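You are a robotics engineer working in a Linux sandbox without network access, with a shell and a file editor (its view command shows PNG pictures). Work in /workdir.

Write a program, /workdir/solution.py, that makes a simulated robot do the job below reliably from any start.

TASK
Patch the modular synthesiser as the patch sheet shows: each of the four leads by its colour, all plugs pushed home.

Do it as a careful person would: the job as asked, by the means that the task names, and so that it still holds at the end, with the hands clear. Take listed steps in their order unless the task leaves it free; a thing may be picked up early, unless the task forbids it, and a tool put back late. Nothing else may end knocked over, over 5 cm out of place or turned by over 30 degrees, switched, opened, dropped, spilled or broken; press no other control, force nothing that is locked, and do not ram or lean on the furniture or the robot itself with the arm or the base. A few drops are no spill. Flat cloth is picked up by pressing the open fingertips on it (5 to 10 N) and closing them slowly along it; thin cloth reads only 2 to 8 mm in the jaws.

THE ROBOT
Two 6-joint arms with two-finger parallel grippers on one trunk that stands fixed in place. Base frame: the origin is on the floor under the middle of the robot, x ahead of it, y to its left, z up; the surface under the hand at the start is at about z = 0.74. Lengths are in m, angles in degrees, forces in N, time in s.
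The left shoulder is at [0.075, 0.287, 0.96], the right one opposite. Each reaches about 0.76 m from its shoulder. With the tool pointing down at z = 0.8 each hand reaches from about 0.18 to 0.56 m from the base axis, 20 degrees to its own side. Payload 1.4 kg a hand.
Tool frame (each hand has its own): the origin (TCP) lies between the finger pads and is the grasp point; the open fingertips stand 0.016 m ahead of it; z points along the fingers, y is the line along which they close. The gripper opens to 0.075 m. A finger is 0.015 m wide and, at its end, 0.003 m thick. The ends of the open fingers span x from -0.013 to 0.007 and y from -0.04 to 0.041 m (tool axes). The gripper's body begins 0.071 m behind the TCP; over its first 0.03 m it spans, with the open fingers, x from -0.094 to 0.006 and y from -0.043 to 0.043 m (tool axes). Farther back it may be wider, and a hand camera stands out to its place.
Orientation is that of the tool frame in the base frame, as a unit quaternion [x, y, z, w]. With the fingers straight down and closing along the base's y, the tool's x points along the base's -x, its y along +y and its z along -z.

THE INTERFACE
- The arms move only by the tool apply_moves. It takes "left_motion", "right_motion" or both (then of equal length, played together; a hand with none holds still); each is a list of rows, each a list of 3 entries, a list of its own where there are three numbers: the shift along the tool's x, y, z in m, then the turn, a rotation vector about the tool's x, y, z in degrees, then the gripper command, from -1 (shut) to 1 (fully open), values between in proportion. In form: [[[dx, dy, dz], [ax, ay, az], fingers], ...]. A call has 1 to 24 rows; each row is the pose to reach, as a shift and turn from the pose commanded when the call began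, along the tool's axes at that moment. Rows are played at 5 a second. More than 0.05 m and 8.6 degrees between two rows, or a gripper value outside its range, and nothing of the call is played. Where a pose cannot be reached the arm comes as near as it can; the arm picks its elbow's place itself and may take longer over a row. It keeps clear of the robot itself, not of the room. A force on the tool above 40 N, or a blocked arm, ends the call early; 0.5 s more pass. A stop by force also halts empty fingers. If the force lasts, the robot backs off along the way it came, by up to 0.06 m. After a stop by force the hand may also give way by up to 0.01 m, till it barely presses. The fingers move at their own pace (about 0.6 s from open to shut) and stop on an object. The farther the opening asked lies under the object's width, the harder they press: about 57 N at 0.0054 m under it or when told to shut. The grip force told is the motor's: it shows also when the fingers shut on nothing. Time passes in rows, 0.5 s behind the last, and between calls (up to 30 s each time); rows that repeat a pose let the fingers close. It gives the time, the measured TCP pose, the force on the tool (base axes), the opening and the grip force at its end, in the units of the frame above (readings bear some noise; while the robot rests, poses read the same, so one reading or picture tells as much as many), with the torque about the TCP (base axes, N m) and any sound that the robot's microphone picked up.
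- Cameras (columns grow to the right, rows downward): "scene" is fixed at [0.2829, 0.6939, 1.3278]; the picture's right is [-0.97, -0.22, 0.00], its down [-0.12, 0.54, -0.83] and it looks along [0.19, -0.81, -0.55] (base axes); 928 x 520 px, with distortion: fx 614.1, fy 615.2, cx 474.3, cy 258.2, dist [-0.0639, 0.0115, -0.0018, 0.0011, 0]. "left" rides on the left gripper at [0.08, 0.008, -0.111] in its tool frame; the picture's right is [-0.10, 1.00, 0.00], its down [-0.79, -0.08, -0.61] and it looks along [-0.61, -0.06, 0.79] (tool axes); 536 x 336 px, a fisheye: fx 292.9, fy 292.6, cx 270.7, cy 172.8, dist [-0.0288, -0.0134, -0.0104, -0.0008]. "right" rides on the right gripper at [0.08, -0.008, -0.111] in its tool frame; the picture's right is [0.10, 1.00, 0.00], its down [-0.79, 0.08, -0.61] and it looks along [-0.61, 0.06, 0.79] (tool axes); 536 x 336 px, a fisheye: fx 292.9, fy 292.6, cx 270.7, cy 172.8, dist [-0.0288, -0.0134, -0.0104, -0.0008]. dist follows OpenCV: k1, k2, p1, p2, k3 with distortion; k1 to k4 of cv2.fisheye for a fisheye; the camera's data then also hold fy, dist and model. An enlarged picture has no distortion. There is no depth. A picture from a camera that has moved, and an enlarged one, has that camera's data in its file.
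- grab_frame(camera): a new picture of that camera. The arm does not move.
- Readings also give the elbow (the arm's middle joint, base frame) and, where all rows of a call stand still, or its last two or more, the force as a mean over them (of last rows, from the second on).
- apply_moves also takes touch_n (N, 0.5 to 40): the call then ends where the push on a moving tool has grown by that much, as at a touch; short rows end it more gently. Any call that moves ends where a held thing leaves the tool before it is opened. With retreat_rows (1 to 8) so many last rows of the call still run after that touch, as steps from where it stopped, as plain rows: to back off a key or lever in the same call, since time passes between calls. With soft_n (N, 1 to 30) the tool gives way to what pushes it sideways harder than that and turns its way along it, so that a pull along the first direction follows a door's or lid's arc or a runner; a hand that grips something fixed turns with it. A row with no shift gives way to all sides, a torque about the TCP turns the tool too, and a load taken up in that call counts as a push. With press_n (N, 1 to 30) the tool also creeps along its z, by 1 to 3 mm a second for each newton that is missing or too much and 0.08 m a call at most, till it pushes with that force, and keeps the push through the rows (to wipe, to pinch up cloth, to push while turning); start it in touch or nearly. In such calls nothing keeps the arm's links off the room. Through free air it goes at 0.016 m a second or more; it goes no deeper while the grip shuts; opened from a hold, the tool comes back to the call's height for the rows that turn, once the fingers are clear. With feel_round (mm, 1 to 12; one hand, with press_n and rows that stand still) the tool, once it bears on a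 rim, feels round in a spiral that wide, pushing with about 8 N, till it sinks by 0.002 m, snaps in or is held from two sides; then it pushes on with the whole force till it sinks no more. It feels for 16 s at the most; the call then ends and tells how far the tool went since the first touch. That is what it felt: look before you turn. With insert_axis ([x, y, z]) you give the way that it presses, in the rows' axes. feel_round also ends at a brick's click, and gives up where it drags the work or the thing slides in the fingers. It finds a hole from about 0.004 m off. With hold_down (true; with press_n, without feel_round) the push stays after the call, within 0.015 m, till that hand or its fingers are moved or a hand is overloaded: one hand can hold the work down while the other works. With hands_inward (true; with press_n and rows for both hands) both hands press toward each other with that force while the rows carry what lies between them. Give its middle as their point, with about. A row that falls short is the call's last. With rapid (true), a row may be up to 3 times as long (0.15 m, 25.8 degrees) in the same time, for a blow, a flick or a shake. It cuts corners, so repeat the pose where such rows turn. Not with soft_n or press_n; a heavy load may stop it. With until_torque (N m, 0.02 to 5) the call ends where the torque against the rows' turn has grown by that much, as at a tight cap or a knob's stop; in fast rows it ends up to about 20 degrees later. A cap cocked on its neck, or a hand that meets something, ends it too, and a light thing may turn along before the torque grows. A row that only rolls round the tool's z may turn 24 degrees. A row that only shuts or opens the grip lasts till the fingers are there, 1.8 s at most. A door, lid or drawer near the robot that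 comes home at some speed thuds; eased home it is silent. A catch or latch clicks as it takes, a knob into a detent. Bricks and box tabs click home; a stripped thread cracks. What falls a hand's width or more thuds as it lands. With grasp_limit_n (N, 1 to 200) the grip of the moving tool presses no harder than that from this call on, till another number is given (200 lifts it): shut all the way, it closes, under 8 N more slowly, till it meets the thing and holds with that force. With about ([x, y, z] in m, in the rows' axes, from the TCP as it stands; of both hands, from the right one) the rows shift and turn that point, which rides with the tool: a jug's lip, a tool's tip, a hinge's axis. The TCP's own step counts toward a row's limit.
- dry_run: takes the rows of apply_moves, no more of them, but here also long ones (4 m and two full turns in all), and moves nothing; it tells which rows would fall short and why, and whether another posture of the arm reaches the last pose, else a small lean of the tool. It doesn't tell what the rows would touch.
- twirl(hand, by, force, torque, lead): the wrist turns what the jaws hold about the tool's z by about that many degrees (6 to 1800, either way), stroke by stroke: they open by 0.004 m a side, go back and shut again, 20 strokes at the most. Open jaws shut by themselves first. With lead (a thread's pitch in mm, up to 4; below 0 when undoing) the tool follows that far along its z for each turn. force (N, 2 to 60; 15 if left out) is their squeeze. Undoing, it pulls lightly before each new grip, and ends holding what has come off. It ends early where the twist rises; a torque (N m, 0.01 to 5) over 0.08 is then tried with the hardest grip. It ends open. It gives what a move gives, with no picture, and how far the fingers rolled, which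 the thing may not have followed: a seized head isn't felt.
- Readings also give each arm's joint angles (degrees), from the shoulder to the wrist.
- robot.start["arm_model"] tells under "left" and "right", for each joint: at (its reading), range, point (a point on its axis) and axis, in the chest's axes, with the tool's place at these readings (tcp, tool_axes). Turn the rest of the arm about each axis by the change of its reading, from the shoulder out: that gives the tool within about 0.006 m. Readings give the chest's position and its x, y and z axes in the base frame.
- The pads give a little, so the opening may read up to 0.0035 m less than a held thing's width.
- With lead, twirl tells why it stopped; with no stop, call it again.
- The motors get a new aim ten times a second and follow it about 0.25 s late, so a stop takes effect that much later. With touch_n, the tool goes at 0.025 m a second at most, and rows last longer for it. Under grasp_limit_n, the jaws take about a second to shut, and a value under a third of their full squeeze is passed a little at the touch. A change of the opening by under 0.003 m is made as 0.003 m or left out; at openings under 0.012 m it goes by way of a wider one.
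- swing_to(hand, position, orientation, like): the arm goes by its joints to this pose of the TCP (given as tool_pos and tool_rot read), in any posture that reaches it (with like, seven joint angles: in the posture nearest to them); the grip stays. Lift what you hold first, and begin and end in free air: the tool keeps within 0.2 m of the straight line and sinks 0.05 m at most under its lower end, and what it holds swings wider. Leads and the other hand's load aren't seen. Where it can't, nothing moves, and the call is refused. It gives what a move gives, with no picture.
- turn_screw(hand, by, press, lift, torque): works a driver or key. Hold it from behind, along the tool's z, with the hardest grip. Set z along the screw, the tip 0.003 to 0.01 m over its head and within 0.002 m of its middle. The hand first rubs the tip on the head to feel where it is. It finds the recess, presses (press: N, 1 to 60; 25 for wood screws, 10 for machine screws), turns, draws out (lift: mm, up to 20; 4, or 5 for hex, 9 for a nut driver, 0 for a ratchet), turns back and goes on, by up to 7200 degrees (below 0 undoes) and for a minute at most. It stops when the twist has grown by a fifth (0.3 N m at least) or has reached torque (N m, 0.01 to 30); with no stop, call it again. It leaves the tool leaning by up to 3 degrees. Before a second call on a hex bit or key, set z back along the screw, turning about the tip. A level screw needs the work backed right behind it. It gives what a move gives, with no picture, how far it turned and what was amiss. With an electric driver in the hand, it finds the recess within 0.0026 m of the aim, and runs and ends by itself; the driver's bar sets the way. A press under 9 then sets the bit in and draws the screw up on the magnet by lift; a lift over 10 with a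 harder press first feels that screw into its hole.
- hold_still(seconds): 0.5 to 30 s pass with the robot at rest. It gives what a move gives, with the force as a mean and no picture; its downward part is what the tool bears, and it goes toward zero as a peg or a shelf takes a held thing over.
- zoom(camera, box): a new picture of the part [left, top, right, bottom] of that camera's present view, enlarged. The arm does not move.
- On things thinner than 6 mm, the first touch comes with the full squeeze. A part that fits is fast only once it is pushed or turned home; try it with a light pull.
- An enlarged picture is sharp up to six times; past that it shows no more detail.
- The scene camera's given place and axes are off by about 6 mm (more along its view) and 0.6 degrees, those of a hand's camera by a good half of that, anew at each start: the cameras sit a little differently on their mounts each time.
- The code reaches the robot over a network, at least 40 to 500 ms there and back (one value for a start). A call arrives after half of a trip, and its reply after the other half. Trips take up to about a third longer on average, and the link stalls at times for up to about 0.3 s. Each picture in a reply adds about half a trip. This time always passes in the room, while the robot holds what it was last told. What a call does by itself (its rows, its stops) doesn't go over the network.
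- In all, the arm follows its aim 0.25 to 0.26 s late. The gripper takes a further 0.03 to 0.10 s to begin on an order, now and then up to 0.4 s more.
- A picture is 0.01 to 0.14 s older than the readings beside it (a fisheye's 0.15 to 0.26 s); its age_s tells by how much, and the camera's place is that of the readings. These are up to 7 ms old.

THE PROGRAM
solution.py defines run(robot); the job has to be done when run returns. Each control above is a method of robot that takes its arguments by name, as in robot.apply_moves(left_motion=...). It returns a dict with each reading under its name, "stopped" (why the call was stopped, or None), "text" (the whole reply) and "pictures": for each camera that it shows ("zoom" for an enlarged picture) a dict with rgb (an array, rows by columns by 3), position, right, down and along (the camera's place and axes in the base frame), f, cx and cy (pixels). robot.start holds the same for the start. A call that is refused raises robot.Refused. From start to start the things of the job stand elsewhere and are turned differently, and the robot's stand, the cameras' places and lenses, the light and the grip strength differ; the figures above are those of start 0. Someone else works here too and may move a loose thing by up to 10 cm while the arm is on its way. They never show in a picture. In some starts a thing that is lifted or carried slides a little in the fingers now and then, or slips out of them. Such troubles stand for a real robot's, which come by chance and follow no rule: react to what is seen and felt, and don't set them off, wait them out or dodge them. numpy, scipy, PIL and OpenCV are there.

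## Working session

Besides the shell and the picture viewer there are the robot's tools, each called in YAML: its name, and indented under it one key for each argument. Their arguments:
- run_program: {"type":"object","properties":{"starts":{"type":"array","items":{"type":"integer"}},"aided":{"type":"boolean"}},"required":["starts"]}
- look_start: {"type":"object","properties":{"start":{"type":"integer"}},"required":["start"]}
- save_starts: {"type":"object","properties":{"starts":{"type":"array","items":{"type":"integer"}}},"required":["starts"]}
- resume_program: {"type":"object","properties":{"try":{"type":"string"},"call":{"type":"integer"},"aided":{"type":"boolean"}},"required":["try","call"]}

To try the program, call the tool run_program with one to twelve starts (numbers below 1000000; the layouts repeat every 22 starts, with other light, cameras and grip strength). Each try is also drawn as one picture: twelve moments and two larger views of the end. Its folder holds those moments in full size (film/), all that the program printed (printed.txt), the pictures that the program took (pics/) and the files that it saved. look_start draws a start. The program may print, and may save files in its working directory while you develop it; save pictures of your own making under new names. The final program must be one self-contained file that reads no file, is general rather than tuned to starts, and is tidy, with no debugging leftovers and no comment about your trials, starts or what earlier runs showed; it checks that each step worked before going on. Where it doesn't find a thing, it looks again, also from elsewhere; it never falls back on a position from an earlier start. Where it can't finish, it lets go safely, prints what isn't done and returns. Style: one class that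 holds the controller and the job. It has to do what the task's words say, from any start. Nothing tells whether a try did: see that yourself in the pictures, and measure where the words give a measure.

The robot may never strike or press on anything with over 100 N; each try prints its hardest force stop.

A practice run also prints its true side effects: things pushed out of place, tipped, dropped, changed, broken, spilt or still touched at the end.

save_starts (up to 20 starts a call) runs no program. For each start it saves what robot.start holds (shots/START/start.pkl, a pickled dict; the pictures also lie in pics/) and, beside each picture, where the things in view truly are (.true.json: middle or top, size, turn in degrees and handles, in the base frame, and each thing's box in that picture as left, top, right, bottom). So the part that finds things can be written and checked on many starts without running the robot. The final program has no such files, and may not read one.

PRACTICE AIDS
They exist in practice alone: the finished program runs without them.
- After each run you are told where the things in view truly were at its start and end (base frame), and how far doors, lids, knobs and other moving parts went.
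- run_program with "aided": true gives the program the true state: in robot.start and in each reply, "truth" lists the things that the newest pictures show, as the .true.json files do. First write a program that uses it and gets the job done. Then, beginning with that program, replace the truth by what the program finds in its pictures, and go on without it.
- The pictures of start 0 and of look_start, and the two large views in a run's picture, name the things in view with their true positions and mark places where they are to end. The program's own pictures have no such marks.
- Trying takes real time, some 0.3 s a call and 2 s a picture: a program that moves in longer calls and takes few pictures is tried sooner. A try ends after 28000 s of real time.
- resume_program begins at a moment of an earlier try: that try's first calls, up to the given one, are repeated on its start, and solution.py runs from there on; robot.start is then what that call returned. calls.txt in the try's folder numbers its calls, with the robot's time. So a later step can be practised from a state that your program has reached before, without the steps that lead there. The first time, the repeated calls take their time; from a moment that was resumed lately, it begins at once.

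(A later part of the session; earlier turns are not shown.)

```bash
cd /workdir && cat src/e_job.py
```

```text
# ---------------------------------------------------------------- the job

class Patcher:
    """Patches the synthesiser. Each hand takes one end of a lead off the table, and they plug in by turns.

    Poses are true poses in the base frame; only commands and readings are in the arms' own, slightly wrong terms.
    A step that fails raises RuntimeError.
    """

    def __init__(self, robot):
        self.robot = robot
        self.reading = start = robot.start
        chest = frame(start["chest position"], Rotation.from_matrix(np.transpose(start["chest axes"])).as_matrix())
        self.arms = {hand: arm_chain(start["arm_model"][hand], chest) for hand in SIDES}
        self.command = {hand: self.read_pose(hand) for hand in SIDES}
        self.opening = {hand: FULL_WIDTH for hand in SIDES}
        self.joint_error = {hand: np.zeros(6) for hand in SIDES}
        self.told_mount = {hand: inv(camera_pose(start["pictures"][hand])) @ self.read_pose(hand) for hand in SIDES}
        self.mount = dict(self.told_mount)
        self.held = {}
        self.panel = None
        self.patch = {}

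    # ------------------------------------------------------------ moving

    def read_pose(self, hand):
        return frame(self.reading[hand + "_tool_pos"], Rotation.from_quat(self.reading[hand + "_tool_rot"]).as_matrix())

    def angles(self, hand):
        return np.radians(self.reading[hand + "_joint angles"])[self.arms[hand].used]

    def correction(self, hand):
        return joint_change(self.arms[hand], self.angles(hand), self.joint_error[hand])

    def pose(self, hand):
        return self.correction(hand) @ self.read_pose(hand)

    def as_command(self, hand, pose, force=(0, 0, 0)):
        """The command that brings the tool to a pose and has its fingertips press with a force there."""
        angles = solve(self.arms[hand], pose)
        slopes = forward(self.arms[hand], angles)[1]
        torques = slopes.T @ np.r_[force, np.cross(FINGERTIP * pose[:3, 2], force)]
        return joint_change(self.arms[hand], angles, torques / STIFFNESS - self.joint_error[hand]) @ pose

    def reaches(self, hand, pose):
        """Whether the hand can take this pose, clear of the synthesiser and of the robot's bench."""
        points = hand_points(pose)
        on_bench = (points[:, 0] < BENCH_EDGE + 0.005) & (points[:, 2] < BENCH_TOP + 0.01)
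        on_synth = (np.abs(placed(inv(self.panel), points) - [0, 0, -0.06]) < [0.077, 0.172, 0.07]).all(1)
        if on_bench.any() or on_synth.any():
            return False
        arm = self.arms[hand]
        angles = solve(arm, pose)
        read = angles - self.joint_error[hand]
        return (norm(forward(arm, angles)[0] - pose) < 1e-3
                and (read > arm.limits[0] + 0.02).all() and (read < arm.limits[1] - 0.02).all())

    def play(self, commands, rests=1, pace=0.035, **options):
        """Send the hands through their lists of commands, in step, and see that no plug was lost on the way."""
        ways = {hand: [self.command[hand]] for hand in commands}
        for goals in zip(*commands.values()):
            count = max(rows_between(way[-1], goal, pace) for way, goal in zip(ways.values(), goals))
            for way, goal in zip(ways.values(), goals):
                way += way_between(way[-1], goal, count)
        ways = {hand: way[1:] + way[-1:] * rests for hand, way in ways.items()}
        while any(ways.values()):
            motions = {}
            for hand, way in ways.items():
                steps = inv(self.command[hand]) @ np.array(way[:24])
                grip = 2 * self.opening[hand] / FULL_WIDTH - 1
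                motions[hand + "_motion"] = [[step[:3, 3].tolist(), np.degrees(turn_vector(step[:3, :3])).tolist(), grip] for step in steps]
            self.reading = self.robot.apply_moves(**motions, **options)
            cut_short = self.reading["stopped"] or "out of reach" in self.reading["text"]
            for hand, way in ways.items():
                self.command[hand] = self.read_pose(hand) if cut_short else way[:24][-1]
                del way[:len(way) if cut_short else 24]
        for hand in list(self.held):
            if self.reading[hand + "_width"] < 0.006:
                del self.held[hand]
                raise RuntimeError(f"the plug slipped out of the {hand} hand")

    def move(self, paths, pace=0.035):
        """Lead the hands through their lists of poses in free air, and see that they arrive."""
        self.play({hand: [self.as_command(hand, pose) for pose in path] for hand, path in paths.items()}, pace=pace)
        for hand, path in paths.items():
            if norm(self.pose(hand)[:3, 3] - path[-1][:3, 3]) > 0.02:
                self.command[hand] = self.read_pose(hand)
                raise RuntimeError(f"the {hand} hand did not get where it was sent")

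    def adjust(self, hand, goal):
        """Make a short move from where the hand has got to, which also takes out what it trails."""
        self.play({hand: [self.as_command(hand, goal) @ inv(self.read_pose(hand)) @ self.command[hand]]}, pace=0.008)

    def grip(self, hand, opening):
        self.opening[hand] = opening
        self.play({hand: [self.command[hand]]})
        return self.reading[hand + "_width"]

    def station(self, hand, x, y, z, yaw, pitch):
        """A pose given for the left hand, or its mirror image for the right."""
        return tool_pose([x, SIDES[hand] * y, z], SIDES[hand] * yaw, pitch)

    def parked(self, hand):
        return self.station(hand, 0.31, 0.24, 0.97, 0, -5)

    def free_hands(self):
        return [hand for hand in SIDES if hand not in self.held]

    # ------------------------------------------------------------ looking

    def look(self, hand, box):
        picture = self.robot.zoom(camera=hand, box=box)["pictures"]["zoom"]
        read = camera_pose(picture) @ self.told_mount[hand]
        view = SimpleNamespace(rgb=picture["rgb"].astype(np.float32), f=picture["f"], centre=np.array([picture["cx"], picture["cy"]]),
                               pose=self.correction(hand) @ read @ inv(self.mount[hand]), tool=self.mount[hand], read=read)
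        view.clear = hand_mask(view, self.reading[hand + "_width"])
        return view

    def track_panel(self, view):
        """The panel's pose in a view's camera frame, sought about where it was; None if it isn't there."""
        guess = inv(view.pose) @ self.panel
        pose, rings, _ = fit_panel(view, guess, True, (12, 8, 5, 3, 2))
        if rings >= 3:
            return pose
        return match_panel(view, scattered(guess, [0.004, 0.02, 0.03], 1500, np.random.default_rng(0)), True)

    def find_panel(self):
        """Search the table for the synthesiser with the free hands."""
        guesses = np.array([flat_frame([x, y, PANEL_Z], heading) for x, y, heading in
                            grid(np.arange(0.4, 0.68, 0.012), np.arange(-0.3, 0.31, 0.012), np.arange(-24, 25, 8))])
        for station in ((0.39, 0.12, 1.0, -10, 25), (0.4, 0.18, 0.98, -5, 35), (0.34, 0.1, 1.03, -20, 20)):
            self.move({hand: [self.station(hand, *station)] for hand in self.free_hands()})
            for hand in self.free_hands():
                view = self.look(hand, WIDE_BOX)
                pose = match_panel(view, inv(view.pose) @ guesses, True)
                if pose is not None:
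                    self.panel = levelled(view.pose @ pose)
                    return
        raise RuntimeError("the synthesiser is not to be seen")

    def calibrate_cameras(self):
        """Find where each hand's camera sits, from the fingertips that it sees."""
        wanting = list(SIDES)
        for station in ((0.3, 0.16, 0.97, 0, -10), (0.3, 0.1, 0.92, 0, -10), (0.33, 0.2, 0.92, 10, -15), (0.38, 0.2, 1.03, 0, 60)):
            self.move({hand: [self.station(hand, *station)] for hand in SIDES})
            for hand in list(wanting):
                mount = fit_fingers(self.look(hand, FINGER_BOX), self.reading[hand + "_width"])
                if mount is not None:
                    self.mount[hand] = mount
                    wanting.remove(hand)
            if not wanting:
                return
        raise RuntimeError("a camera does not show its fingertips")

    def calibrate_arms(self):
        """Find how far each joint stands from its reading, by looking at the panel from several postures."""
        for _ in range(3):
            self.find_panel()
            sightings = []
            for station in ((-0.2, 0.1, 0.17, -10, 8), (-0.1, 0.09, 0.12, -15, 25), (-0.075, 0.085, 0.07, -20, 52), (-0.15, 0.1, 0.17, -5, 42)):
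                self.move({hand: [self.panel @ self.station(hand, *station)] for hand in SIDES})
                for hand in SIDES:
                    view = self.look(hand, WIDE_BOX)
                    pose = self.track_panel(view)
                    if pose is not None:
                        sightings.append((hand, self.angles(hand), view.read, pose))
            if all(sum(sighting[0] == hand for sighting in sightings) >= 3 for hand in SIDES) and self.explain(sightings):
                return
        raise RuntimeError("the views of the panel do not agree")

    def explain(self, sightings):
        """Take the joint errors, camera tilts and panel pose that explain the sightings, if any do."""
        spread = np.r_[np.tile([0.035] * 6 + [0.008] * 3, 2), 0.03, 0.03, 0.1]

        def unpack(values):
            *arms, (x, y, heading) = np.split(values * spread, [9, 18])
            tips = {hand: placed(mount, [0, 0, FINGERTIP]) for hand, mount in self.mount.items()}
            return ({hand: arm[:6] for hand, arm in zip(SIDES, arms)},
                    {hand: nudged(self.mount[hand], np.r_[0, 0, 0, arm[6:]], tips[hand]) for hand, arm in zip(SIDES, arms)},
                    nudged(self.panel, [x, y, 0, 0, 0, heading], self.panel[:3, 3]))

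        def misses(values):
            errors, mounts, panel = unpack(values)
            seen = [joint_change(self.arms[hand], angles, errors[hand]) @ read @ inv(mounts[hand]) @ pose
                    for hand, angles, read, pose in sightings]
            return np.r_[np.ravel([offset(pose, panel, panel[:3, 3]) / np.repeat([0.0007, 0.004], 3) for pose in seen]), values]

        fit = least_squares(misses, np.zeros(len(spread)), loss="soft_l1", f_scale=2)
        if np.abs(fit.fun).mean() > 2:
            return False
        self.joint_error, self.mount, self.panel = unpack(fit.x)
        return True

    def read_patch(self):
        """Read off the sheet which two jacks each lead joins."""
        tilt = frame(0, turn([0, -np.radians(60), 0]))
        guesses = np.array([flat_frame(self.panel[:3, 3] + [x, y, z], heading) @ tilt for x, y, z, heading in
                            grid([0.07, 0.11, 0.15, 0.19], np.arange(-0.2, 0.21, 0.012), np.arange(0.06, 0.21, 0.012), [-15, 0, 15])])
        for station in ((-0.14, 0.09, 0.23, -10, 58), (-0.15, 0.14, 0.2, -15, 66), (-0.17, 0.09, 0.25, 0, 52)):
            self.move({hand: [self.panel @ self.station(hand, *station)] for hand in SIDES})
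            for hand in SIDES:
                view = self.look(hand, WIDE_BOX)
                drawing = match_panel(view, inv(view.pose) @ guesses, False, 2.0)
                patch = drawing is not None and read_sheet(view, drawing)
                if patch:
                    self.patch = {colour: dict(zip(SIDES, sorted((JACKS[name] for name in names), key=lambda jack: -jack[1])))
                                  for colour, names in patch.items()}
                    return
        raise RuntimeError("the patch sheet could not be read")

    def survey(self, colour, count):
        """Look over the table with the free hands till so many plugs of a colour show. Gives them and the clutter map."""
        views, plugs = [], []
        for station in ((0.33, 0.12, 1.0, 0, -6), (0.38, 0.2, 0.97, 0, 8), (0.33, 0.3, 0.98, 0, -5), (0.38, 0.09, 0.96, -10, 12),
                        (0.43, 0.28, 0.97, 0, 25), (0.29, 0.1, 0.96, 0, -15)):
            self.move({hand: [self.station(hand, *station)] for hand in self.free_hands()})
            for hand in self.free_hands():
                views.append(self.look(hand, WIDE_BOX))
                for plug in lying_plugs(views[-1], colour):
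                    if all(norm(middle_of(plug) - middle_of(other)) > 0.01 for other in plugs):
                        plugs.append(plug)
            if len(plugs) >= count:
                return plugs, clutter_map(views, colour)
        raise RuntimeError(f"a {colour} plug is not to be seen on the table")

    def plug_near(self, hand, colour, plug, box):
        """A fresh look at a plug that lies under the hand; None if it is gone."""
        plugs = lying_plugs(self.look(hand, box), colour)
        nearest = min(plugs, key=lambda other: norm(middle_of(other) - middle_of(plug)), default=None)
        return nearest if plugs and norm(middle_of(nearest) - middle_of(plug)) < 0.04 else None

    def inspect(self, hand, colour, spread):
        """Measure how the plug sits between the fingers."""
        view = self.look(hand, PLUG_BOX)
        pose, share = fit_plug(view, tint_of(view.rgb, colour), view.tool @ self.held[hand], spread)
        if share > 0.4:
            self.held[hand] = inv(view.tool) @ pose
        return share > 0.4

    # ------------------------------------------------------------ taking a lead off the table

    def plugging_grasp(self, hand, plug):
        """The tilted grasp from which a lying plug can be stood in a jack; None if the hand cannot reach it."""
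        for twist in (0, 7, 14):
            pose = pinch_pose(plug, heading_of(plug) + SIDES[hand] * twist, PICK_PITCH, 0.009)
            if self.reaches(hand, pose) and self.reaches(hand, raised(pose, 0.04)):
                return pose
        return None

    def carrying_grasp(self, hand, plug):
        """The most upright grasp of a lying plug that the hand reaches; None if there is none."""
        for flip, pitch in grid([0, 180], [0, -12, 12, -24, 24, 36]):
            pose = pinch_pose(plug, heading_of(plug) + flip, pitch, BARREL_LENGTH / 2)
            if self.reaches(hand, pose) and self.reaches(hand, raised(pose, 0.04)):
                return pose
        return None

    def pick(self, hand, colour, plug, grasp_of):
        """Go down on a lying plug and grip it. False, with the hand raised, if it isn't there or doesn't come right."""
        self.opening[hand] = 0.06
        grasp = grasp_of(hand, plug)
        here = self.pose(hand)
        over = tool_pose([*grasp[:2, 3], max(here[2, 3] - 0.08, grasp[2, 3] + 0.07)], *tool_angles(grasp) * [1, 0.4, 0])
        self.move({hand: [over, raised(grasp, 0.04)]})
        for height, box in ((0.014, PANEL_BOX), (-0.002, PLUG_BOX)):
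            plug = self.plug_near(hand, colour, plug, box)
            grasp = None if plug is None else grasp_of(hand, plug)
            if grasp is None:
                self.move({hand: [raised(self.pose(hand), 0.03)]})
                return False
            self.opening[hand] = PICK_WIDTH
            self.adjust(hand, raised(grasp, height))
        if 0.008 < self.grip(hand, 0) < 0.0115:
            tool = self.pose(hand)
            flipped = np.cos(np.radians(heading_of(plug) - tool_angles(tool)[0])) < 0
            along = placed(inv(plug), placed(tool, [0, 0, FINGERTIP]))[0]
            self.held[hand] = resting_plug(tool_angles(tool)[1], along, flipped)
            if self.inspect(hand, colour, [0.003, 0.0004, 0.0003, 1e-4, 0.006, 0.01]):
                return True
            del self.held[hand]
        self.grip(hand, PICK_WIDTH)
        self.move({hand: [raised(self.pose(hand), 0.04)]})
        return False

    def free_spot(self, hand, clutter):
        """The best place to lay a plug for this hand's tilted grasp."""
        places = grid(np.arange(0.25, 0.4, 0.01), np.arange(0, 0.21, 0.01), [0, 15, 30])
        spots = [flat_frame([x, SIDES[hand] * y, TABLE_Z + BARREL_RADIUS], SIDES[hand] * heading) for x, y, heading in places]
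        costs = [0.5 * clutter_about(clutter, spot) for spot in spots] + (((places - [0.28, 0.08, 10]) / [0.04, 0.07, 20]) ** 2).sum(1)
        for index in np.argsort(costs):
            if self.reaches(hand, raised(pinch_pose(spots[index], heading_of(spots[index]), PICK_PITCH, 0.02), 0.04)) \
                    and self.plugging_grasp(hand, shifted(spots[index], [0.012, 0, 0])) is not None:
                return spots[index]
        raise RuntimeError("there is no room to lay a plug")

    def lay(self, hand, spot):
        """Carry the held plug to a spot and let it go there, turned as near to the spot's heading as the wrist allows."""
        here = self.pose(hand)
        plug = here @ self.held[hand]
        yaw, pitch, _ = tool_angles(here)
        swing = (heading_of(spot) - heading_of(plug) + 180) % 360 - 180
        for share, ahead, easing in grid([1, 0.75, 0.5, 0.25, 0], [0, 0.02, 0.05], [0, 0.35, 0.7]):
            tool = tool_pose(0, (yaw + share * swing + 180) % 360 - 180, pitch * (1 - easing))
            lift = 0.001 + 0.02 * np.sin(np.radians(abs(pitch) * easing))
            tool = shifted(tool, middle_of(spot) + [ahead, 0, lift] - middle_of(tool @ self.held[hand]))
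            if self.reaches(hand, tool) and self.reaches(hand, raised(tool, 0.04)):
                break
        else:
            tool = here
        path = [raised(here, 0.035), raised(tool, 0.035), raised(tool, 0.01), tool]
        if here[0, 3] > tool[0, 3] + 0.07:
            path.insert(1, tool_pose([tool[0, 3] + 0.04, here[1, 3], tool[2, 3] + 0.035], yaw, tool_angles(tool)[1]))
        self.move({hand: path}, 0.025)
        laid = self.pose(hand) @ self.held.pop(hand)
        self.grip(hand, PICK_WIDTH)
        self.move({hand: [raised(tool, 0.06)]})
        return flat_frame([*laid[:2, 3], TABLE_Z + BARREL_RADIUS], heading_of(laid))

    def wait_beside(self, hand, place):
        """Hold a plug low over the table, within a lead's reach of a place where the other hand is to work."""
        y = np.clip(SIDES[hand] * place[1] + 0.15, -0.05, 0.25)
        goal = self.station(hand, 0.29, y, 0.8, 10 if y > 0 else 0, -25 if y > 0 else -15)
        self.move({hand: [raised(self.pose(hand), max(0.8 - self.pose(hand)[2, 3], 0)), goal]}, 0.025)

    def take_plug(self, hand, colour, sight=None):
        """Get the lead's end on this hand's side into the hand, held for plugging."""
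        for _ in range(6):
            plugs, clutter = sight or self.survey(colour, len(self.free_hands()))
            sight = None
            plug = max(plugs, key=lambda other: SIDES[hand] * other[1, 3])
            ready = self.plugging_grasp(hand, plug) is not None and clutter_about(clutter, plug) < 3
            spot = plug if ready else self.free_spot(hand, clutter)
            if OTHER[hand] in self.held:
                self.wait_beside(OTHER[hand], spot[:3, 3])
            if not ready:
                carriers = sorted(self.free_hands(), key=lambda other: -SIDES[other] * plug[1, 3] - 0.03 * (other == hand))
                carrier = next((other for other in carriers if self.carrying_grasp(other, plug) is not None), None)
                if carrier is None:
                    raise RuntimeError(f"a {colour} plug lies out of reach")
                self.make_way(OTHER[carrier])
                if not self.pick(carrier, colour, plug, self.carrying_grasp):
                    continue
                plug = self.lay(carrier, spot)
            self.make_way(OTHER[hand])
            if self.plugging_grasp(hand, plug) is not None and self.pick(hand, colour, plug, self.plugging_grasp):
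                return
        raise RuntimeError(f"the {hand} hand got no hold of a {colour} plug")

    def make_way(self, hand):
        if hand not in self.held:
            self.opening[hand] = FULL_WIDTH
            self.move({hand: [self.parked(hand)]})

    def take_lead(self, colour):
        """Get one end of a lead into each hand. The hand farther from it goes first, as the nearer has to bring it its end."""
        sight = self.survey(colour, 2)
        near = "left" if sum(plug[1, 3] for plug in sight[0]) > 0 else "right"
        self.take_plug(OTHER[near], colour, sight)
        self.wait_beside(OTHER[near], self.pose(OTHER[near])[:3, 3] + [0, SIDES[near] * 0.13, 0])
        self.take_plug(near, colour)

    # ------------------------------------------------------------ plugging in

    def upright(self, hand, place, height):
        """The tool pose that stands the held plug over a place on the panel, with its tip at this height."""
        way = placed(self.panel, place) - self.arms[hand].points[0]
        yaw = np.degrees(np.arctan2(way[1], way[0])) - heading_of(self.panel)
        yaw = -SIDES[hand] * np.clip(-SIDES[hand] * yaw, 0, 25)
        plug = self.panel @ flat_frame(place + [0, 0, height + PIN_LENGTH], yaw) @ frame(0, turn([0, -np.pi / 2, 0]))
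        return plug @ inv(self.held[hand])

    def tip(self, hand):
        """Where the held plug's tip is in the panel's frame."""
        return placed(inv(self.panel) @ self.pose(hand) @ self.held[hand], [-PIN_LENGTH, 0, 0])

    def sight_panel(self, hand):
        view = self.look(hand, PANEL_BOX)
        pose = self.track_panel(view)
        if pose is not None:
            self.panel = view.pose @ pose
        return pose is not None

    def bring_lead(self, first, jack):
        """Carry the lead up to the synthesiser, with the first plug before its jack and the other beside it."""
        goals = {first: self.upright(first, jack - [0.04, 0, 0], 0.03),
                 OTHER[first]: self.upright(OTHER[first], np.array([-0.09, jack[1] - SIDES[first] * 0.14, 0]), 0.035)}
        middle = np.mean([pose[1, 3] for hand in SIDES for pose in (self.pose(hand), goals[hand])])
        self.move({hand: [raised(self.pose(hand), 0.83 - self.pose(hand)[2, 3]),
                          tool_pose([0.37, middle + side * 0.08, 0.88], 0, 10), goals[hand]] for hand, side in SIDES.items()}, 0.025)

    def enter(self, hand, colour, jack):
        """Steer the held plug's pin into a jack."""
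        if not self.sight_panel(hand):
            raise RuntimeError("the panel is not where it was")
        for _ in range(4):
            self.move({hand: [self.upright(hand, jack, 0.014)]}, 0.015)
            self.inspect(hand, colour, [0.003, 0.0003, 0.0003, 1e-4, 0.006, 0.006])
            self.sight_panel(hand)
            for _ in range(4):
                self.adjust(hand, self.upright(hand, jack, 0.004))
                self.sight_panel(hand)
                if norm((self.tip(hand) - jack)[:2]) < 0.0008:
                    break
            self.adjust(hand, self.upright(hand, jack, -0.009))
            if self.tip(hand)[2] < -0.005:
                return
        raise RuntimeError(f"a {colour} plug does not find its jack")

    def push_home(self, hand):
        """Push the entered plug down its axis, harder and harder till it snaps in, then ease off."""
        seated = raised(self.pose(hand), -self.tip(hand)[2] - PIN_LENGTH)
        way = np.r_[0.2 * unit(seated[:2, 2]), -1]
        forces = [0]
        while forces[-1] < 34 and "snap" not in self.reading["text"] and not self.reading["stopped"]:
            more = [4, 8, 12] if len(forces) == 1 else [forces[-1] + 2.25, forces[-1] + 4.5]
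            self.play({hand: [self.as_command(hand, seated, force * way) for force in more]}, pace=0.02)
            forces += more
        if not self.reading["stopped"]:
            self.play({hand: [self.as_command(hand, seated, force * way) for force in forces[-3::-2] + [0]]}, pace=0.025)
        self.play({hand: [self.read_pose(hand)]})

    def let_go(self, hand):
        """Open the fingers a little and draw them back off a plug that stands in the panel."""
        del self.held[hand]
        self.grip(hand, 0.018)
        self.move({hand: [self.pose(hand) @ frame([0, 0, -0.05])]}, 0.015)

    def gap_under(self, hand, colour, jack):
        """How far the plug in a jack stands off the panel; None if none is seen there."""
        self.grip(hand, 0.05)
        self.sight_panel(hand)
        view = self.look(hand, [200, 20, 340, 160])
        guess = inv(view.pose) @ self.panel @ frame(jack + [0, 0, 0.002], turn([0, -np.pi / 2, 0]))
        pose, share = fit_plug(view, tint_of(view.rgb, colour), guess, [0.005, 0.0005, 0.0003, 1e-4, 0.01, 0.03])
        return (inv(self.panel) @ view.pose @ pose)[2, 3] if share > 0.5 else None

    def plug_in(self, colour):
        """Plug in both ends of the held lead, the one for the back row first."""
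        jacks = self.patch[colour]
        first = max(SIDES, key=lambda hand: jacks[hand][0])
        self.bring_lead(first, jacks[first])
        for hand in (first, OTHER[first]):
            if hand != first:
                self.move({hand: [self.upright(hand, jacks[hand] - [0.04, 0, 0], 0.03)]}, 0.025)
            self.enter(hand, colour, jacks[hand])
            self.push_home(hand)
            self.let_go(hand)
            self.gap_under(hand, colour, jacks[hand])
            self.move({hand: [shifted(self.pose(hand), [-0.05, SIDES[hand] * 0.04, 0.04]), self.parked(hand)]})
            self.opening[hand] = FULL_WIDTH
        self.panel = levelled(self.panel)

    def run(self):
        self.calibrate_cameras()
        self.calibrate_arms()
        self.read_patch()
        for colour in COLOURS:
            self.take_lead(colour)
            self.plug_in(colour)


def run(robot):
    Patcher(robot).run()
```

```bash
cd /workdir && cat devlog.py mont.py tv.py
```

```text
# ================================================================ development logging (not in the final file)
import time as _time, pickle as _pickle, functools as _ft, traceback as _tb
np.set_printoptions(suppress=True, linewidth=220, precision=1)
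_LOG = open("trace.txt", "w"); _VIEWS = []; _S = SimpleNamespace(n=0, depth=0, truth={}, t0=_time.time())
def _p(*a):
    print("%3d" % _S.n, " " * _S.depth, *a, file=_LOG, flush=True)
def _fmt(v):
    if isinstance(v, np.ndarray) and v.shape == (4, 4): return "<%s h%.0f>" % (v[:3, 3] * 1e3, heading_of(v))
    if isinstance(v, np.ndarray): return str(v * 1e3) if v.size < 7 else "arr"
    if isinstance(v, (list, tuple)): return "[" + ",".join(_fmt(k) for k in v[:4]) + "]"
    if isinstance(v, float): return "%.4f" % v
    if isinstance(v, (str, bool, int, np.bool_)) or v is None: return str(v)
    return getattr(v, "__name__", "_")
class _Robot:
    def __init__(s, r): s.r = r; s.start = r.start; s.Refused = r.Refused
    def __getattr__(s, name):
        def call(**kw):
            _S.n += 1; t = _time.time(); m = getattr(s.r, name)(**kw)
            if m.get("truth") is not None: _S.truth = m["truth"]
            if name == "apply_moves":
                hs = [h for h in SIDES if h + "_motion" in kw]
                extra = [l for l in m["text"].split("\n") if not l.startswith(("time", "left_", "right_", "chest", "left joints", "right joints"))]
                _p("mv", "t%.0f r%.1f" % (m["time"], _time.time() - t), len(kw[hs[0] + "_motion"]), *["%s %s %s F%s w%.1f" % (h[0], np.array(m[h + "_tool_pos"]) * 1e3,
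                   tool_angles(frame(0, Rotation.from_quat(m[h + "_tool_rot"]).as_matrix())), np.array(m[h + "_force"]), m[h + "_width"] * 1e3) for h in hs], m["stopped"] or "", extra or "")
            return m
        return call
def _wrap(name, after=None):
    f = getattr(Patcher, name)
    @_ft.wraps(f)
    def g(self, *a, **k):
        if after is None: _p(">", name, *map(_fmt, a))
        _S.depth += 1
        try: r = f(self, *a, **k)
        except Exception as e:
            _S.depth -= 1; _p("!", name, repr(e)); raise
        _S.depth -= 1
        if after: after(self, r, *a)
        elif r is not None: _p("<", name, _fmt(r))
        return r
    setattr(Patcher, name, g)
def _true_plug(colour, near):
    c = [t for t in _S.truth if t["name"] == colour + " patch plug"]
    return min(c, key=lambda t: norm(t["centre"] - near)) if c else None
def _look(self, v, hand, box):
    _VIEWS.append(dict(n=_S.n, hand=hand, f=v.f, centre=v.centre, pose=v.pose, tool=v.tool, width=self.reading[hand + "_width"], held=self.held.get(hand), panel=self.panel, truth=_S.truth, colour=getattr(_S, "colour", None)))
def _held(self, hand):
    H = self.held[hand]
    return "tip in tool %s axis %.1f %.1f" % (placed(H, [-PIN_LENGTH, 0, 0]) * 1e3, np.degrees(np.arctan2(-H[2, 0], -H[0, 0])), np.degrees(np.arcsin(H[1, 0])))
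def _inspect(self, r, hand, colour, *a):
    _S.colour = colour; _p("inspect", r, _held(self, hand))
def _sight(self, r, hand, *a):
    out = ""
    if hand in self.held:
        out = "tip %s" % (self.tip(hand) * 1e3)
        cen = placed(self.pose(hand) @ self.held[hand], [0.01, 0, 0]); t = _true_plug(getattr(_S, "colour", ""), cen)
        if t: out += " true plug %s tilt %s" % (np.array(t["centre"]) * 1e3, t["tilt"])
    _p("sight", r, _fmt(self.panel), out)
def _near(self, r, hand, colour, *a):
    t = r is not None and _true_plug(colour, middle_of(r))
    _p("plug_near", _fmt(r), "err %s %.0f" % ((placed(r, [0.01, 0, 0]) - t["centre"]) * 1e3, (heading_of(r) - t["yaw"] + 90) % 360 - 180) if t else "")
def _explain(self, r, s):
    _p("explain", r, len(s), {h: np.degrees(e) for h, e in self.joint_error.items()}, {h: (self.mount[h][:3, 3] - self.told_mount[h][:3, 3]) * 1e3 for h in SIDES}, _fmt(self.panel))
_wrap("look", _look); _wrap("inspect", _inspect); _wrap("sight_panel", _sight); _wrap("plug_near", _near); _wrap("explain", _explain)
for _n in [n for n in vars(Patcher) if not n.startswith("_") and n not in ("look inspect sight_panel plug_near explain read_pose angles correction pose as_command reaches play move adjust grip station parked free_hands track_panel plugging_grasp carrying_grasp upright tip run make_way".split())]: _wrap(_n)
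_run = run
def run(robot):
    try: _run(_Robot(robot))
    except Exception: _p(_tb.format_exc()); print(_tb.format_exc()[-300:])
    finally:
        _pickle.dump(_VIEWS, open("views.pkl", "wb")); print("calls", _S.n, "real %.0f" % (_time.time() - _S.t0))
import sys,glob
from PIL import Image, ImageDraw
def mont(files,out,cols=3,w=520):
    ims=[Image.open(f).convert('RGB') for f in files]
    ims=[i.resize((w,int(i.height*w/i.width)),Image.LANCZOS) for i in ims]
    rows=[ims[i:i+cols] for i in range(0,len(ims),cols)]
    H=sum(max(i.height for i in r) for r in rows)
    o=Image.new('RGB',(w*cols,H));y=0;k=0;d=ImageDraw.Draw(o)
    for r in rows:
        for j,i in enumerate(r):
            o.paste(i,(j*w,y)); d.text((j*w+3,y+3),files[k].split('/')[-1][:-4],fill=(255,0,255));k+=1
        y+=max(i.height for i in r)
    o.save(out)
if __name__=='__main__':
    run=sys.argv[1]; cols=int(sys.argv[2]); w=int(sys.argv[3])
    d=sorted(glob.glob(f'/workdir/runs/{run}*'))[-1]
    fs=[]
    for a in sys.argv[4:]:
        if '-' in a:
            lo,hi=map(int,a.split('-')); fs+=[f for f in sorted(glob.glob(d+'/pics/*.png'),key=lambda f:int(f.split('/')[-1].split('_')[0])) if lo<=int(f.split('/')[-1].split('_')[0])<=hi]
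        elif a.isdigit(): fs+=sorted(glob.glob(d+'/pics/%03d_*.png'%int(a)))
        else: fs+=sorted(glob.glob(d+'/'+a))
    mont(fs,'/workdir/view/m.png',cols,w); print(len(fs))
import pickle,glob,time,sys
exec(''.join(open(f).read() for f in sorted(glob.glob('/workdir/src/[0a-e]*.py'))))
np.set_printoptions(suppress=True,linewidth=200,precision=3)
def mkview(pic,state=None,hand=None):
    v=SimpleNamespace(rgb=pic['rgb'].astype(np.float32),f=pic['f'],centre=np.array([pic['cx'],pic['cy']]))
    R=Rotation.from_matrix(np.array([pic['right'],pic['down'],pic['along']]).T).as_matrix()
    v.pose=frame(pic['position'],R)
    if hand in('left','right'):
        v.T=frame(state[hand+'_tool_pos'],Rotation.from_quat(state[hand+'_tool_rot']).as_matrix())
        v.tool=inv(v.pose)@v.T
        v.clear=hand_mask(v,state[hand+'_width'])
    else: v.clear=np.ones(v.rgb.shape[:2],np.float32)
    return v
SY={5:(0.565,0.130,-3.0),6:(0.548,0.047,4.2),19:(0.523,-0.122,-3.0),14:(0.521,-0.0725,-1.4)}
```

run_program:
  starts: [3,5]
  aided: true

```text
start 3: the program ran to its end; ended at 34 s after 29 calls; force stops 0; side effects: none; picture: runs/008_start3/film.png
truly, at the start (base frame, m): red synthesiser lead middle [0.376, 0.058, 0.743]; red patch plug middle [0.305, 0.12, 0.745], turned -118.0 degrees; red patch plug middle [0.284, 0.081, 0.745], turned -118.0 degrees; yellow synthesiser lead middle [0.483, -0.211, 0.743]; yellow patch plug middle [0.389, -0.222, 0.745], turned -69.0 degrees; yellow patch plug middle [0.405, -0.263, 0.745], turned -69.0 degrees; green synthesiser lead middle [0.361, 0.276, 0.743]; green patch plug middle [0.268, 0.268, 0.745], turned -71.0 degrees; green patch plug middle [0.282, 0.226, 0.745], turned -71.0 degrees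; blue synthesiser lead middle [0.476, -0.046, 0.743]; blue patch plug middle [0.386, -0.073, 0.745], turned -60.0 degrees; blue patch plug middle [0.408, -0.111, 0.745], turned -60.0 degrees; oscillator knob middle [0.565, 0.096, 0.805], turned to 0.0 degrees (shut -135.0, open 135.0); filter knob middle [0.562, 0.036, 0.805], turned to 0.0 degrees (shut -135.0, open 135.0); wave knob middle [0.559, -0.023, 0.805], turned to 0.0 degrees (shut -135.0, open 135.0); modular synthesiser middle [0.537, -0.022, 0.77], turned -93.0 degrees
truly, at the end (base frame, m): red synthesiser lead middle [0.376, 0.058, 0.743]; red patch plug middle [0.305, 0.12, 0.745], turned -118.0 degrees; red patch plug middle [0.284, 0.081, 0.745], turned -118.0 degrees; yellow synthesiser lead middle [0.483, -0.211, 0.743]; yellow patch plug middle [0.389, -0.222, 0.745], turned -69.0 degrees; yellow patch plug middle [0.405, -0.263, 0.745], turned -69.0 degrees; green synthesiser lead middle [0.361, 0.276, 0.743]; green patch plug middle [0.268, 0.268, 0.745], turned -71.0 degrees; green patch plug middle [0.282, 0.226, 0.745], turned -71.0 degrees; blue synthesiser lead middle [0.476, -0.046, 0.743]; blue patch plug middle [0.386, -0.073, 0.745], turned -60.0 degrees; blue patch plug middle [0.408, -0.111, 0.745], turned -60.0 degrees; envelope knob middle [0.556, -0.083, 0.805], turned to 0.0 degrees (shut -135.0, open 135.0); amplifier knob middle [0.554, -0.143, 0.805], turned to 0.0 degrees (shut -135.0, open 135.0); wave knob middle [0.559, -0.023, 0.805], turned to 0.0 degrees (shut -135.0, open 135.0); modular synthesiser middle [0.537, -0.022, 0.77], turned -93.0 degrees
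truly, parts that move: oscillator knob turns from -135 (shut) to 135 (open) degrees: 0 at the start, 0 to 0 on the way, 0 at the end; filter knob turns from -135 (shut) to 135 (open) degrees: 0 at the start, 0 to 0 on the way, 0 at the end; wave knob turns from -135 (shut) to 135 (open) degrees: 0 at the start, 0 to 0 on the way, 0 at the end; amplifier knob turns from -135 (shut) to 135 (open) degrees: 0 at the start, 0 to 0 on the way, 0 at the end; envelope knob turns from -135 (shut) to 135 (open) degrees: 0 at the start, 0 to 0 on the way, 0 at the end
, *station)] for hand in self.free_hands()})
    ~~~~~~~~~^^^^^^^^^^^^^^^^^^^^^^^^^^^^^^^^^^^^^^^^^^^^^^^^^^^^^^^^^^^^^^^^^^^^^^
  File "solution.py", line 664, in move
    raise RuntimeError(f"the {hand} hand did not get where it was sent")
RuntimeError: the left hand did not get where it was sent

calls 29 real 32

start 5: the program ran to its end; ended at 64 s after 43 calls; force stops 0; side effects: none; picture: runs/008_start5/film.png
truly, at the start (base frame, m): red synthesiser lead middle [0.408, 0.205, 0.743]; red patch plug middle [0.314, 0.199, 0.745], turned -73.0 degrees; red patch plug middle [0.327, 0.157, 0.745], turned -73.0 degrees; yellow synthesiser lead middle [0.446, -0.12, 0.743]; yellow patch plug middle [0.355, -0.096, 0.745], turned -91.0 degrees; yellow patch plug middle [0.354, -0.14, 0.745], turned -91.0 degrees; green synthesiser lead middle [0.442, 0.314, 0.743]; green patch plug middle [0.374, 0.38, 0.745], turned -120.0 degrees; green patch plug middle [0.352, 0.342, 0.745], turned -120.0 degrees; blue synthesiser lead middle [0.441, 0.066, 0.743]; blue patch plug middle [0.348, 0.076, 0.745], turned -83.0 degrees; blue patch plug middle [0.353, 0.033, 0.745], turned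 -83.0 degrees; oscillator knob middle [0.593, 0.248, 0.805], turned to -0.0 degrees (shut -135.0, open 135.0); filter knob middle [0.59, 0.188, 0.805], turned to -0.0 degrees (shut -135.0, open 135.0); wave knob middle [0.587, 0.129, 0.805], turned to -0.0 degrees (shut -135.0, open 135.0); modular synthesiser middle [0.565, 0.13, 0.77], turned -93.0 degrees
truly, at the end (base frame, m): red synthesiser lead middle [0.393, -0.004, 0.745]; red patch plug middle [0.346, 0.103, 0.747], turned -142.0 degrees; red patch plug middle [0.288, -0.051, 0.745], turned -82.0 degrees; yellow synthesiser lead middle [0.446, -0.12, 0.743]; yellow patch plug middle [0.355, -0.096, 0.745], turned -91.0 degrees; yellow patch plug middle [0.354, -0.14, 0.745], turned -91.0 degrees; green synthesiser lead middle [0.442, 0.314, 0.743]; green patch plug middle [0.374, 0.38, 0.745], turned -120.0 degrees; green patch plug middle [0.352, 0.342, 0.745], turned -120.0 degrees; blue synthesiser lead middle [0.441, 0.065, 0.743]; blue patch plug middle [0.348, 0.072, 0.745], turned -82.0 degrees; blue patch plug middle [0.353, 0.033, 0.745], turned -83.0 degrees; wave knob middle [0.587, 0.129, 0.805], turned to 0.0 degrees (shut -135.0, open 135.0); envelope knob middle [0.584, 0.069, 0.805], turned to 0.0 degrees (shut -135.0, open 135.0); modular synthesiser middle [0.565, 0.13, 0.77], turned -93.0 degrees; filter knob middle [0.59, 0.188, 0.805], turned to 0.0 degrees (shut -135.0, open 135.0)
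truly, parts that move: oscillator knob turns from -135 (shut) to 135 (open) degrees: -0 at the start, -0 to -0 on the way, 0 at the end; filter knob turns from -135 (shut) to 135 (open) degrees: -0 at the start, -0 to -0 on the way, 0 at the end; wave knob turns from -135 (shut) to 135 (open) degrees: -0 at the start, -0 to -0 on the way, 0 at the end; envelope knob turns from -135 (shut) to 135 (open) degrees: -0 at the start, -0 to -0 on the way, 0 at the end; amplifier knob turns from -135 (shut) to 135 (open) degrees: -0 at the start, -0 to -0 on the way, 0 at the end
 *station)] for hand in self.free_hands()})
    ~~~~~~~~~^^^^^^^^^^^^^^^^^^^^^^^^^^^^^^^^^^^^^^^^^^^^^^^^^^^^^^^^^^^^^^^^^^^^^^
  File "solution.py", line 664, in move
    raise RuntimeError(f"the {hand} hand did not get where it was sent")
RuntimeError: the right hand did not get where it was sent

calls 43 real 62
```

```bash
cd /workdir && cat runs/008_start3/trace.txt | cut -c1-330; cat runs/008_start5/trace.txt | cut -c1-330
```

```text
  0  > calibrate_cameras
  1   mv t3 r1.6 10 l [300.6 160.4 971. ] [ -0.1 -10.   -0. ] F[ 0.9 -0.3 -0.1] w74.9 r [ 300.8 -160.5  967.8] [-0.1 -9.6 -0.1] F[-0.7 -0.5 -1. ] w74.9  
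  3  > calibrate_arms
  3   > find_panel
  4    mv t6 r1.4 7 l [390.6 119.4 998.9] [-9.7 24.6 -0.2] F[-1.   0.6 -1.3] w74.9 r [ 388.7 -120.3  996. ] [ 9.9 24.8  0.1] F[0.8 0.1 1.1] w74.9  
  6   mv t8 r1.1 4 l [334.2  96.6 968.5] [-13.7   8.1   0.2] F[ 0.1 -0.1  0.3] w74.9 r [ 319.5 -106.6  970.4] [6.2 8.4 0. ] F[-0.3 -0.7 -1.5] w74.9  
  9   mv t11 r1.1 5 l [434.9  76.6 917.1] [-18.8  25.2  -0.2] F[ 0.7 -0.1  0.5] w74.9 r [ 419.5 -101.   920.8] [11.  25.1  0.4] F[-3.5 -0.9 -1.2] w74.9  
 12   mv t13 r1.3 5 l [459.1  69.6 868.3] [-23.1  52.3  -0.6] F[ 1.9 -1.2 -0.4] w74.9 r [446.8 -96.1 871.4] [15.4 52.2  0.6] F[ 0.5 -0.2 -0.3] w74.9  
 15   mv t16 r1.2 5 l [383.   90.4 962.7] [-9.1 41.8  0.3] F[ 0.1 -0.2 -1.1] w74.9 r [ 371.2 -109.1  965.9] [ 1.5 41.7 -0.3] F[ 0.4  0.1 -0.1] w74.9  
 17   explain True 8 {'left': array([ 2.3, -0.3,  0. , -1.9,  2.2,  1.2]), 'right': array([-1.1, -0.2,  0.4,  1.5,  1.3, -0.3])} {'left': array([-0.5,  0.9, -2.7]), 'right': array([0.6, 2.2, 1.4])} <[538.1 -35.2 798. ] h-4>
 17  > read_patch
 18   mv t19 r1.3 4 l [ 408.9   78.7 1018.9] [-14.9  55.3   0.9] F[-0.6  0.8 -1.7] w74.9 r [ 392.4 -100.2 1032.7] [ 5.  58.8  3.2] F[ 0.2 -0.3 -0.5] w74.9  
 19  > take_lead red
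 19   > survey red 2
 20    mv t23 r1.8 11 l [ 331.2  126.9 1002.2] [-0.  -4.1 -1. ] F[ 0.8 -1.  -0.8] w74.9 r [ 330.  -107.9  999.1] [ 0.9 -4.6  1.9] F[-2.2 -1.4 -2.1] w74.9  ['left hand out of reach, approached as far as the arm can: row 10 (row 10: joint 4 at its end (1 is at the shoulder); short by 0.006 m and 5.0 degrees)']
 22   < survey [[<[277.1  83.5 745.1] h-30>,<[298.8 121.7 745.1] h-30>],arr]
 22   > take_plug right red [[<[277.1  83.5 745.1] h-30>,<[298.8 121.7 745.1] h-30>],arr]
 23    mv t25 r1.1 5 l [306.5 245.7 970.1] [ 1.5 -8.1 -1.7] F[-0.2 -0.4  0.3] w74.9  
 23    > pick right red <[277.1  83.5 745.1] h-30> plugging_grasp
 24     mv t28 r1.8 12 r [290.6  83.6 796. ] [-28.  -38.8   1.8] F[1.3 1.2 0. ] w60.0  
 25     plug_near <[276.1  81.5 745.2] h-29> err [ 0.9 -4.4  0.2] -1
 26     mv t31 r1.1 5 r [289.5  83.8 774.5] [-27.4 -38.7   2.5] F[ 3.6  2.4 -0.6] w30.0  
 27     plug_near None 
 28     mv t32 r0.8 2 r [287.7  83.6 801.2] [-28.  -39.3   1.5] F[-0.3 -0.3 -1.5] w30.0  
 28    < pick False
 28    > survey red 2
 29     mv t34 r1.3 9 l [323.5 160.8 992.8] [ 1.5 -8.6 -1.3] F[-0.8  0.2 -0.6] w74.9 r [328.4 -82.1 976.5] [ -2.6 -10.    2.1] F[2.8 2.2 1.7] w30.0  ['left hand out of reach, approached as far as the arm can: row 7 (row 7: joint 4 at its end (1 is at the shoulder); short by 0.016 m and 0.0 degrees)']
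 29    ! survey RuntimeError('the left hand did not get where it was sent')
 29   ! take_plug RuntimeError('the left hand did not get where it was sent')
 29  ! take_lead RuntimeError('the left hand did not get where it was sent')
 29  Traceback (most recent call last):
  File "solution.py", line 1108, in run
    try: _run(_Robot(robot))
         ~~~~^^^^^^^^^^^^^^^
  File "solution.py", line 1039, in run
    Patcher(robot).run()
    ~~~~~~~~~~~~~~~~~~^^
  File "solution.py", line 1034, in run
    self.take_lead(colour)
    ~~~~~~~~~~~~~~^^^^^^^^
  File "solution.py", line 1074, in g
    try: r = f(self, *a, **k)
             ~^^^^^^^^^^^^^^^
  File "solution.py", line 934, in take_lead
    self.take_plug(OTHER[near], colour, sight)
    ~~~~~~~~~~~~~~^^^^^^^^^^^^^^^^^^^^^^^^^^^^
  File "solution.py", line 1074, in g
    try: r = f(self, *a, **k)
             ~^^^^^^^^^^^^^^^
  File "solution.py", line 904, in take_plug
    plugs, clutter = sight or self.survey(colour, len(self.free_hands()))
                              ~~~~~~~~~~~^^^^^^^^^^^^^^^^^^^^^^^^^^^^^^^^
  File "solution.py", line 1074, in g
    try: r = f(self, *a, **k)
             ~^^^^^^^^^^^^^^^
  File "solution.py", line 792, in survey
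    self.move({hand: [self.station(hand, *station)] for hand in self.free_hands()})
    ~~~~~~~~~^^^^^^^^^^^^^^^^^^^^^^^^^^^^^^^^^^^^^^^^^^^^^^^^^^^^^^^^^^^^^^^^^^^^^^
  File "solution.py", line 664, in move
    raise RuntimeError(f"the {hand} hand did not get where it was sent")
RuntimeError: the left hand did not get where it was sent

  0  > calibrate_cameras
  1   mv t2 r1.0 5 l [300.1 161.7 969.9] [ 0.  -9.8  0.2] F[-0.4  0.8 -0.1] w74.9 r [ 301.4 -160.   969.6] [-0.2 -9.8 -0.1] F[-0.9 -2.  -0.4] w74.9  
  3  > calibrate_arms
  3   > find_panel
  4    mv t6 r1.5 7 l [390.2 120.8 999.9] [-9.5 24.7 -0. ] F[-0.6  0.2  0.8] w74.9 r [ 390.  -119.9  998.8] [10.  24.5  0.1] F[2.  1.  0.3] w74.9  
  6   mv t9 r1.6 6 l [370.1 224.2 969.3] [-10.6   8.2  -0. ] F[-1.3 -0.1 -1.2] w74.9 r [366.1  22.7 970.6] [9.3 8.3 0.1] F[-1.3 -1.4 -1.3] w74.9  
  9   mv t12 r1.2 5 l [469.7 211.8 919.4] [-15.9  25.1   0. ] F[ 1.5 -0.8  0.3] w74.9 r [466.4  33.4 920.3] [14.1 25.2  0.3] F[3.  2.2 0.6] w74.9  
 12   mv t15 r1.3 5 l [495.8 206.3 869.7] [-20.9  52.1  -0. ] F[ 2.5  0.  -0.7] w74.9 r [492.   37.5 864.3] [19.  51.6 -0.1] F[ 0.6  1.5 -0.6] w74.9  
 15   mv t18 r1.2 5 l [420.  224.8 965.7] [-5.9 41.9 -0.1] F[ 1.9 -0.8 -0.7] w74.9 r [417.1  23.1 964.2] [ 4.3 41.7 -0. ] F[ 1.1 -0.5  0.3] w74.9  
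 17   explain True 8 {'left': array([ 0.3, -0.2,  0.4,  1.4,  0.9, -2. ]), 'right': array([ 0.6, -0.4,  0.9,  0.2,  0.6, -0.3])} {'left': array([1.3, 0.2, 5.4]), 'right': array([-4.1,  3.9, -7.1])} <[559.6 131.4 798. ] h-3>
 17  > read_patch
 18   mv t22 r1.6 5 l [ 428.5  224.5 1033.7] [-8.6 59.5 -4. ] F[-0.1  0.2  0.6] w74.9 r [ 421.9   49.9 1028.1] [ 5.2 57.7  2.3] F[0.5 1.5 0.2] w74.9  
 19  > take_lead red
 19   > survey red 2
 20    mv t26 r1.9 11 l [336.  115.1 998.8] [ 2.3 -4.7 -1.5] F[0.3 0.4 0.2] w74.9 r [ 337.1 -113.3 1002.5] [-0.5 -2.8  1.1] F[0.7 0.8 0.6] w74.9  ['right hand out of reach, approached as far as the arm can: row 10 (row 10: joint 4 at its end (1 is at the shoulder); short by 0.005 m and 2.0 degrees)']
 22   < survey [[<[295.6 197.5 745.1] h17>,<[308.5 155.4 745.1] h17>],arr]
 22   > take_plug right red [[<[295.6 197.5 745.1] h17>,<[308.5 155.4 745.1] h17>],arr]
 22    > free_spot right arr
 22    < free_spot <[270.  -50.  745.1] h0>
 23    mv t29 r1.3 5 r [ 314.9 -239.7  970.2] [-1.  -5.5  0.6] F[ 1.1 -0.4 -0.1] w74.9  
 23    > pick left red <[308.5 155.4 745.1] h17> carrying_grasp
 24     mv t32 r1.5 8 l [327.8 152.3 798.9] [19.6  0.4 -1.7] F[0.  0.2 0.5] w59.8  
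 25     plug_near <[309.5 155.8 745.3] h17> err [-7.9  1.8  0.3] 0
 26     mv t34 r1.3 5 l [329.  153.3 769. ] [19.6  0.5 -1.6] F[-0.3 -0.5  0. ] w30.1  
 27     plug_near <[309.6 155.6 745.3] h17> err [-7.9  1.6  0.4] 0
 28     mv t36 r1.0 3 l [330.5 154.1 756.2] [19.6  0.5 -1.7] F[-0.1 -0.4  2.4] w30.1  
 29     mv t38 r1.5 2 l [330.3 155.  756.2] [19.6  0.4 -1.7] F[0.2 0.3 2.5] w9.5  
 30     inspect True tip in tool [28.1  0.  11. ] axis 0.2 -0.0
 30    < pick True
 30    > lay left <[270.  -50.  745.1] h0>
 31     mv t42 r8.8 15 l [287.2 -59.5 760.2] [ 2.4 -0.3 -1.8] F[0.3 0.5 0.5] w9.1  
 32     mv t44 r1.6 2 l [286.8 -56.2 760.1] [ 2.4 -0.3 -1.1] F[-0.9 -0.8  2. ] w30.1  
 33     mv t46 r1.2 3 l [288.4 -57.2 814.8] [ 2.4 -0.1 -1.4] F[-0.2  0.  -1.6] w30.1  
 33    < lay <[268.7 -51.4 745.1] h0>
 34    mv t49 r1.7 11 l [316.9 235.1 968.2] [ 2.5 -4.1 -0.8] F[-1.7  0.5 -1.7] w74.9  
 34    > pick right red <[268.7 -51.4 745.1] h0> plugging_grasp
 35     mv t52 r1.8 11 r [290.  -50.5 793.3] [ -0.9 -38.1   0.3] F[-1.4 -0.5 -0.2] w59.8  
 36     plug_near <[269.5 -52.  745.3] h8> err [-8.6 -0.6  0.3] 0
 37     mv t54 r1.2 5 r [294.7 -48.8 771. ] [  0.2 -38.3   1.1] F[-2.  -0.7 -0.2] w30.1  
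 38     plug_near <[269.4 -51.6 745.3] h8> err [-8.7 -0.2  0.3] 0
 39     mv t57 r1.5 4 r [293.7 -48.1 766.7] [  0.6 -37.7   1.2] F[-1.5 -1.4  1.6] w30.1  ['the right forearm leant on something, up to 8 N']
 40     mv t58 r1.6 2 r [292.3 -49.6 769.5] [  0.3 -38.2   0.5] F[ 0.4 -0.3  4.4] w0.0  ['the right forearm leant on something, up to 7 N']
 41     mv t60 r2.1 2 r [293.  -49.  767.2] [  0.6 -37.8   0.9] F[ 0.  -0.2  1.3] w30.1  ['the right forearm leant on something, up to 7 N']
 42     mv t61 r1.0 3 r [290.9 -51.5 805.6] [  0.4 -38.6   0.7] F[-3.2 -2.2  0.2] w30.1  ['the right forearm leant on something, up to 7 N']
 42    < pick False
 42    > survey red 2
 43     mv t64 r1.5 8 l [334.8 120.  998.1] [ 2.2 -4.9 -1. ] F[-1.1  0.6 -1.1] w74.9 r [ 329.  -111.7  978.1] [-0.8 -9.6  1.1] F[-0.4 -0.3 -1.4] w30.1  ['left hand out of reach, approached as far as the arm can: row 7 (row 7: joint 4 at its end (1 is at the shoulder); short by 0.006 m and 0.0 degrees)', 'right hand out of reach,
 43    ! survey RuntimeError('the right hand did not get where it was sent')
 43   ! take_plug RuntimeError('the right hand did not get where it was sent')
 43  ! take_lead RuntimeError('the right hand did not get where it was sent')
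 43  Traceback (most recent call last):
  File "solution.py", line 1108, in run
    try: _run(_Robot(robot))
         ~~~~^^^^^^^^^^^^^^^
  File "solution.py", line 1039, in run
    Patcher(robot).run()
    ~~~~~~~~~~~~~~~~~~^^
  File "solution.py", line 1034, in run
    self.take_lead(colour)
    ~~~~~~~~~~~~~~^^^^^^^^
  File "solution.py", line 1074, in g
    try: r = f(self, *a, **k)
             ~^^^^^^^^^^^^^^^
  File "solution.py", line 934, in take_lead
    self.take_plug(OTHER[near], colour, sight)
    ~~~~~~~~~~~~~~^^^^^^^^^^^^^^^^^^^^^^^^^^^^
  File "solution.py", line 1074, in g
    try: r = f(self, *a, **k)
             ~^^^^^^^^^^^^^^^
  File "solution.py", line 904, in take_plug
    plugs, clutter = sight or self.survey(colour, len(self.free_hands()))
                              ~~~~~~~~~~~^^^^^^^^^^^^^^^^^^^^^^^^^^^^^^^^
  File "solution.py", line 1074, in g
    try: r = f(self, *a, **k)
             ~^^^^^^^^^^^^^^^
  File "solution.py", line 792, in survey
    self.move({hand: [self.station(hand, *station)] for hand in self.free_hands()})
    ~~~~~~~~~^^^^^^^^^^^^^^^^^^^^^^^^^^^^^^^^^^^^^^^^^^^^^^^^^^^^^^^^^^^^^^^^^^^^^^
  File "solution.py", line 664, in move
    raise RuntimeError(f"the {hand} hand did not get where it was sent")
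RuntimeError: the right hand did not get where it was sent
```

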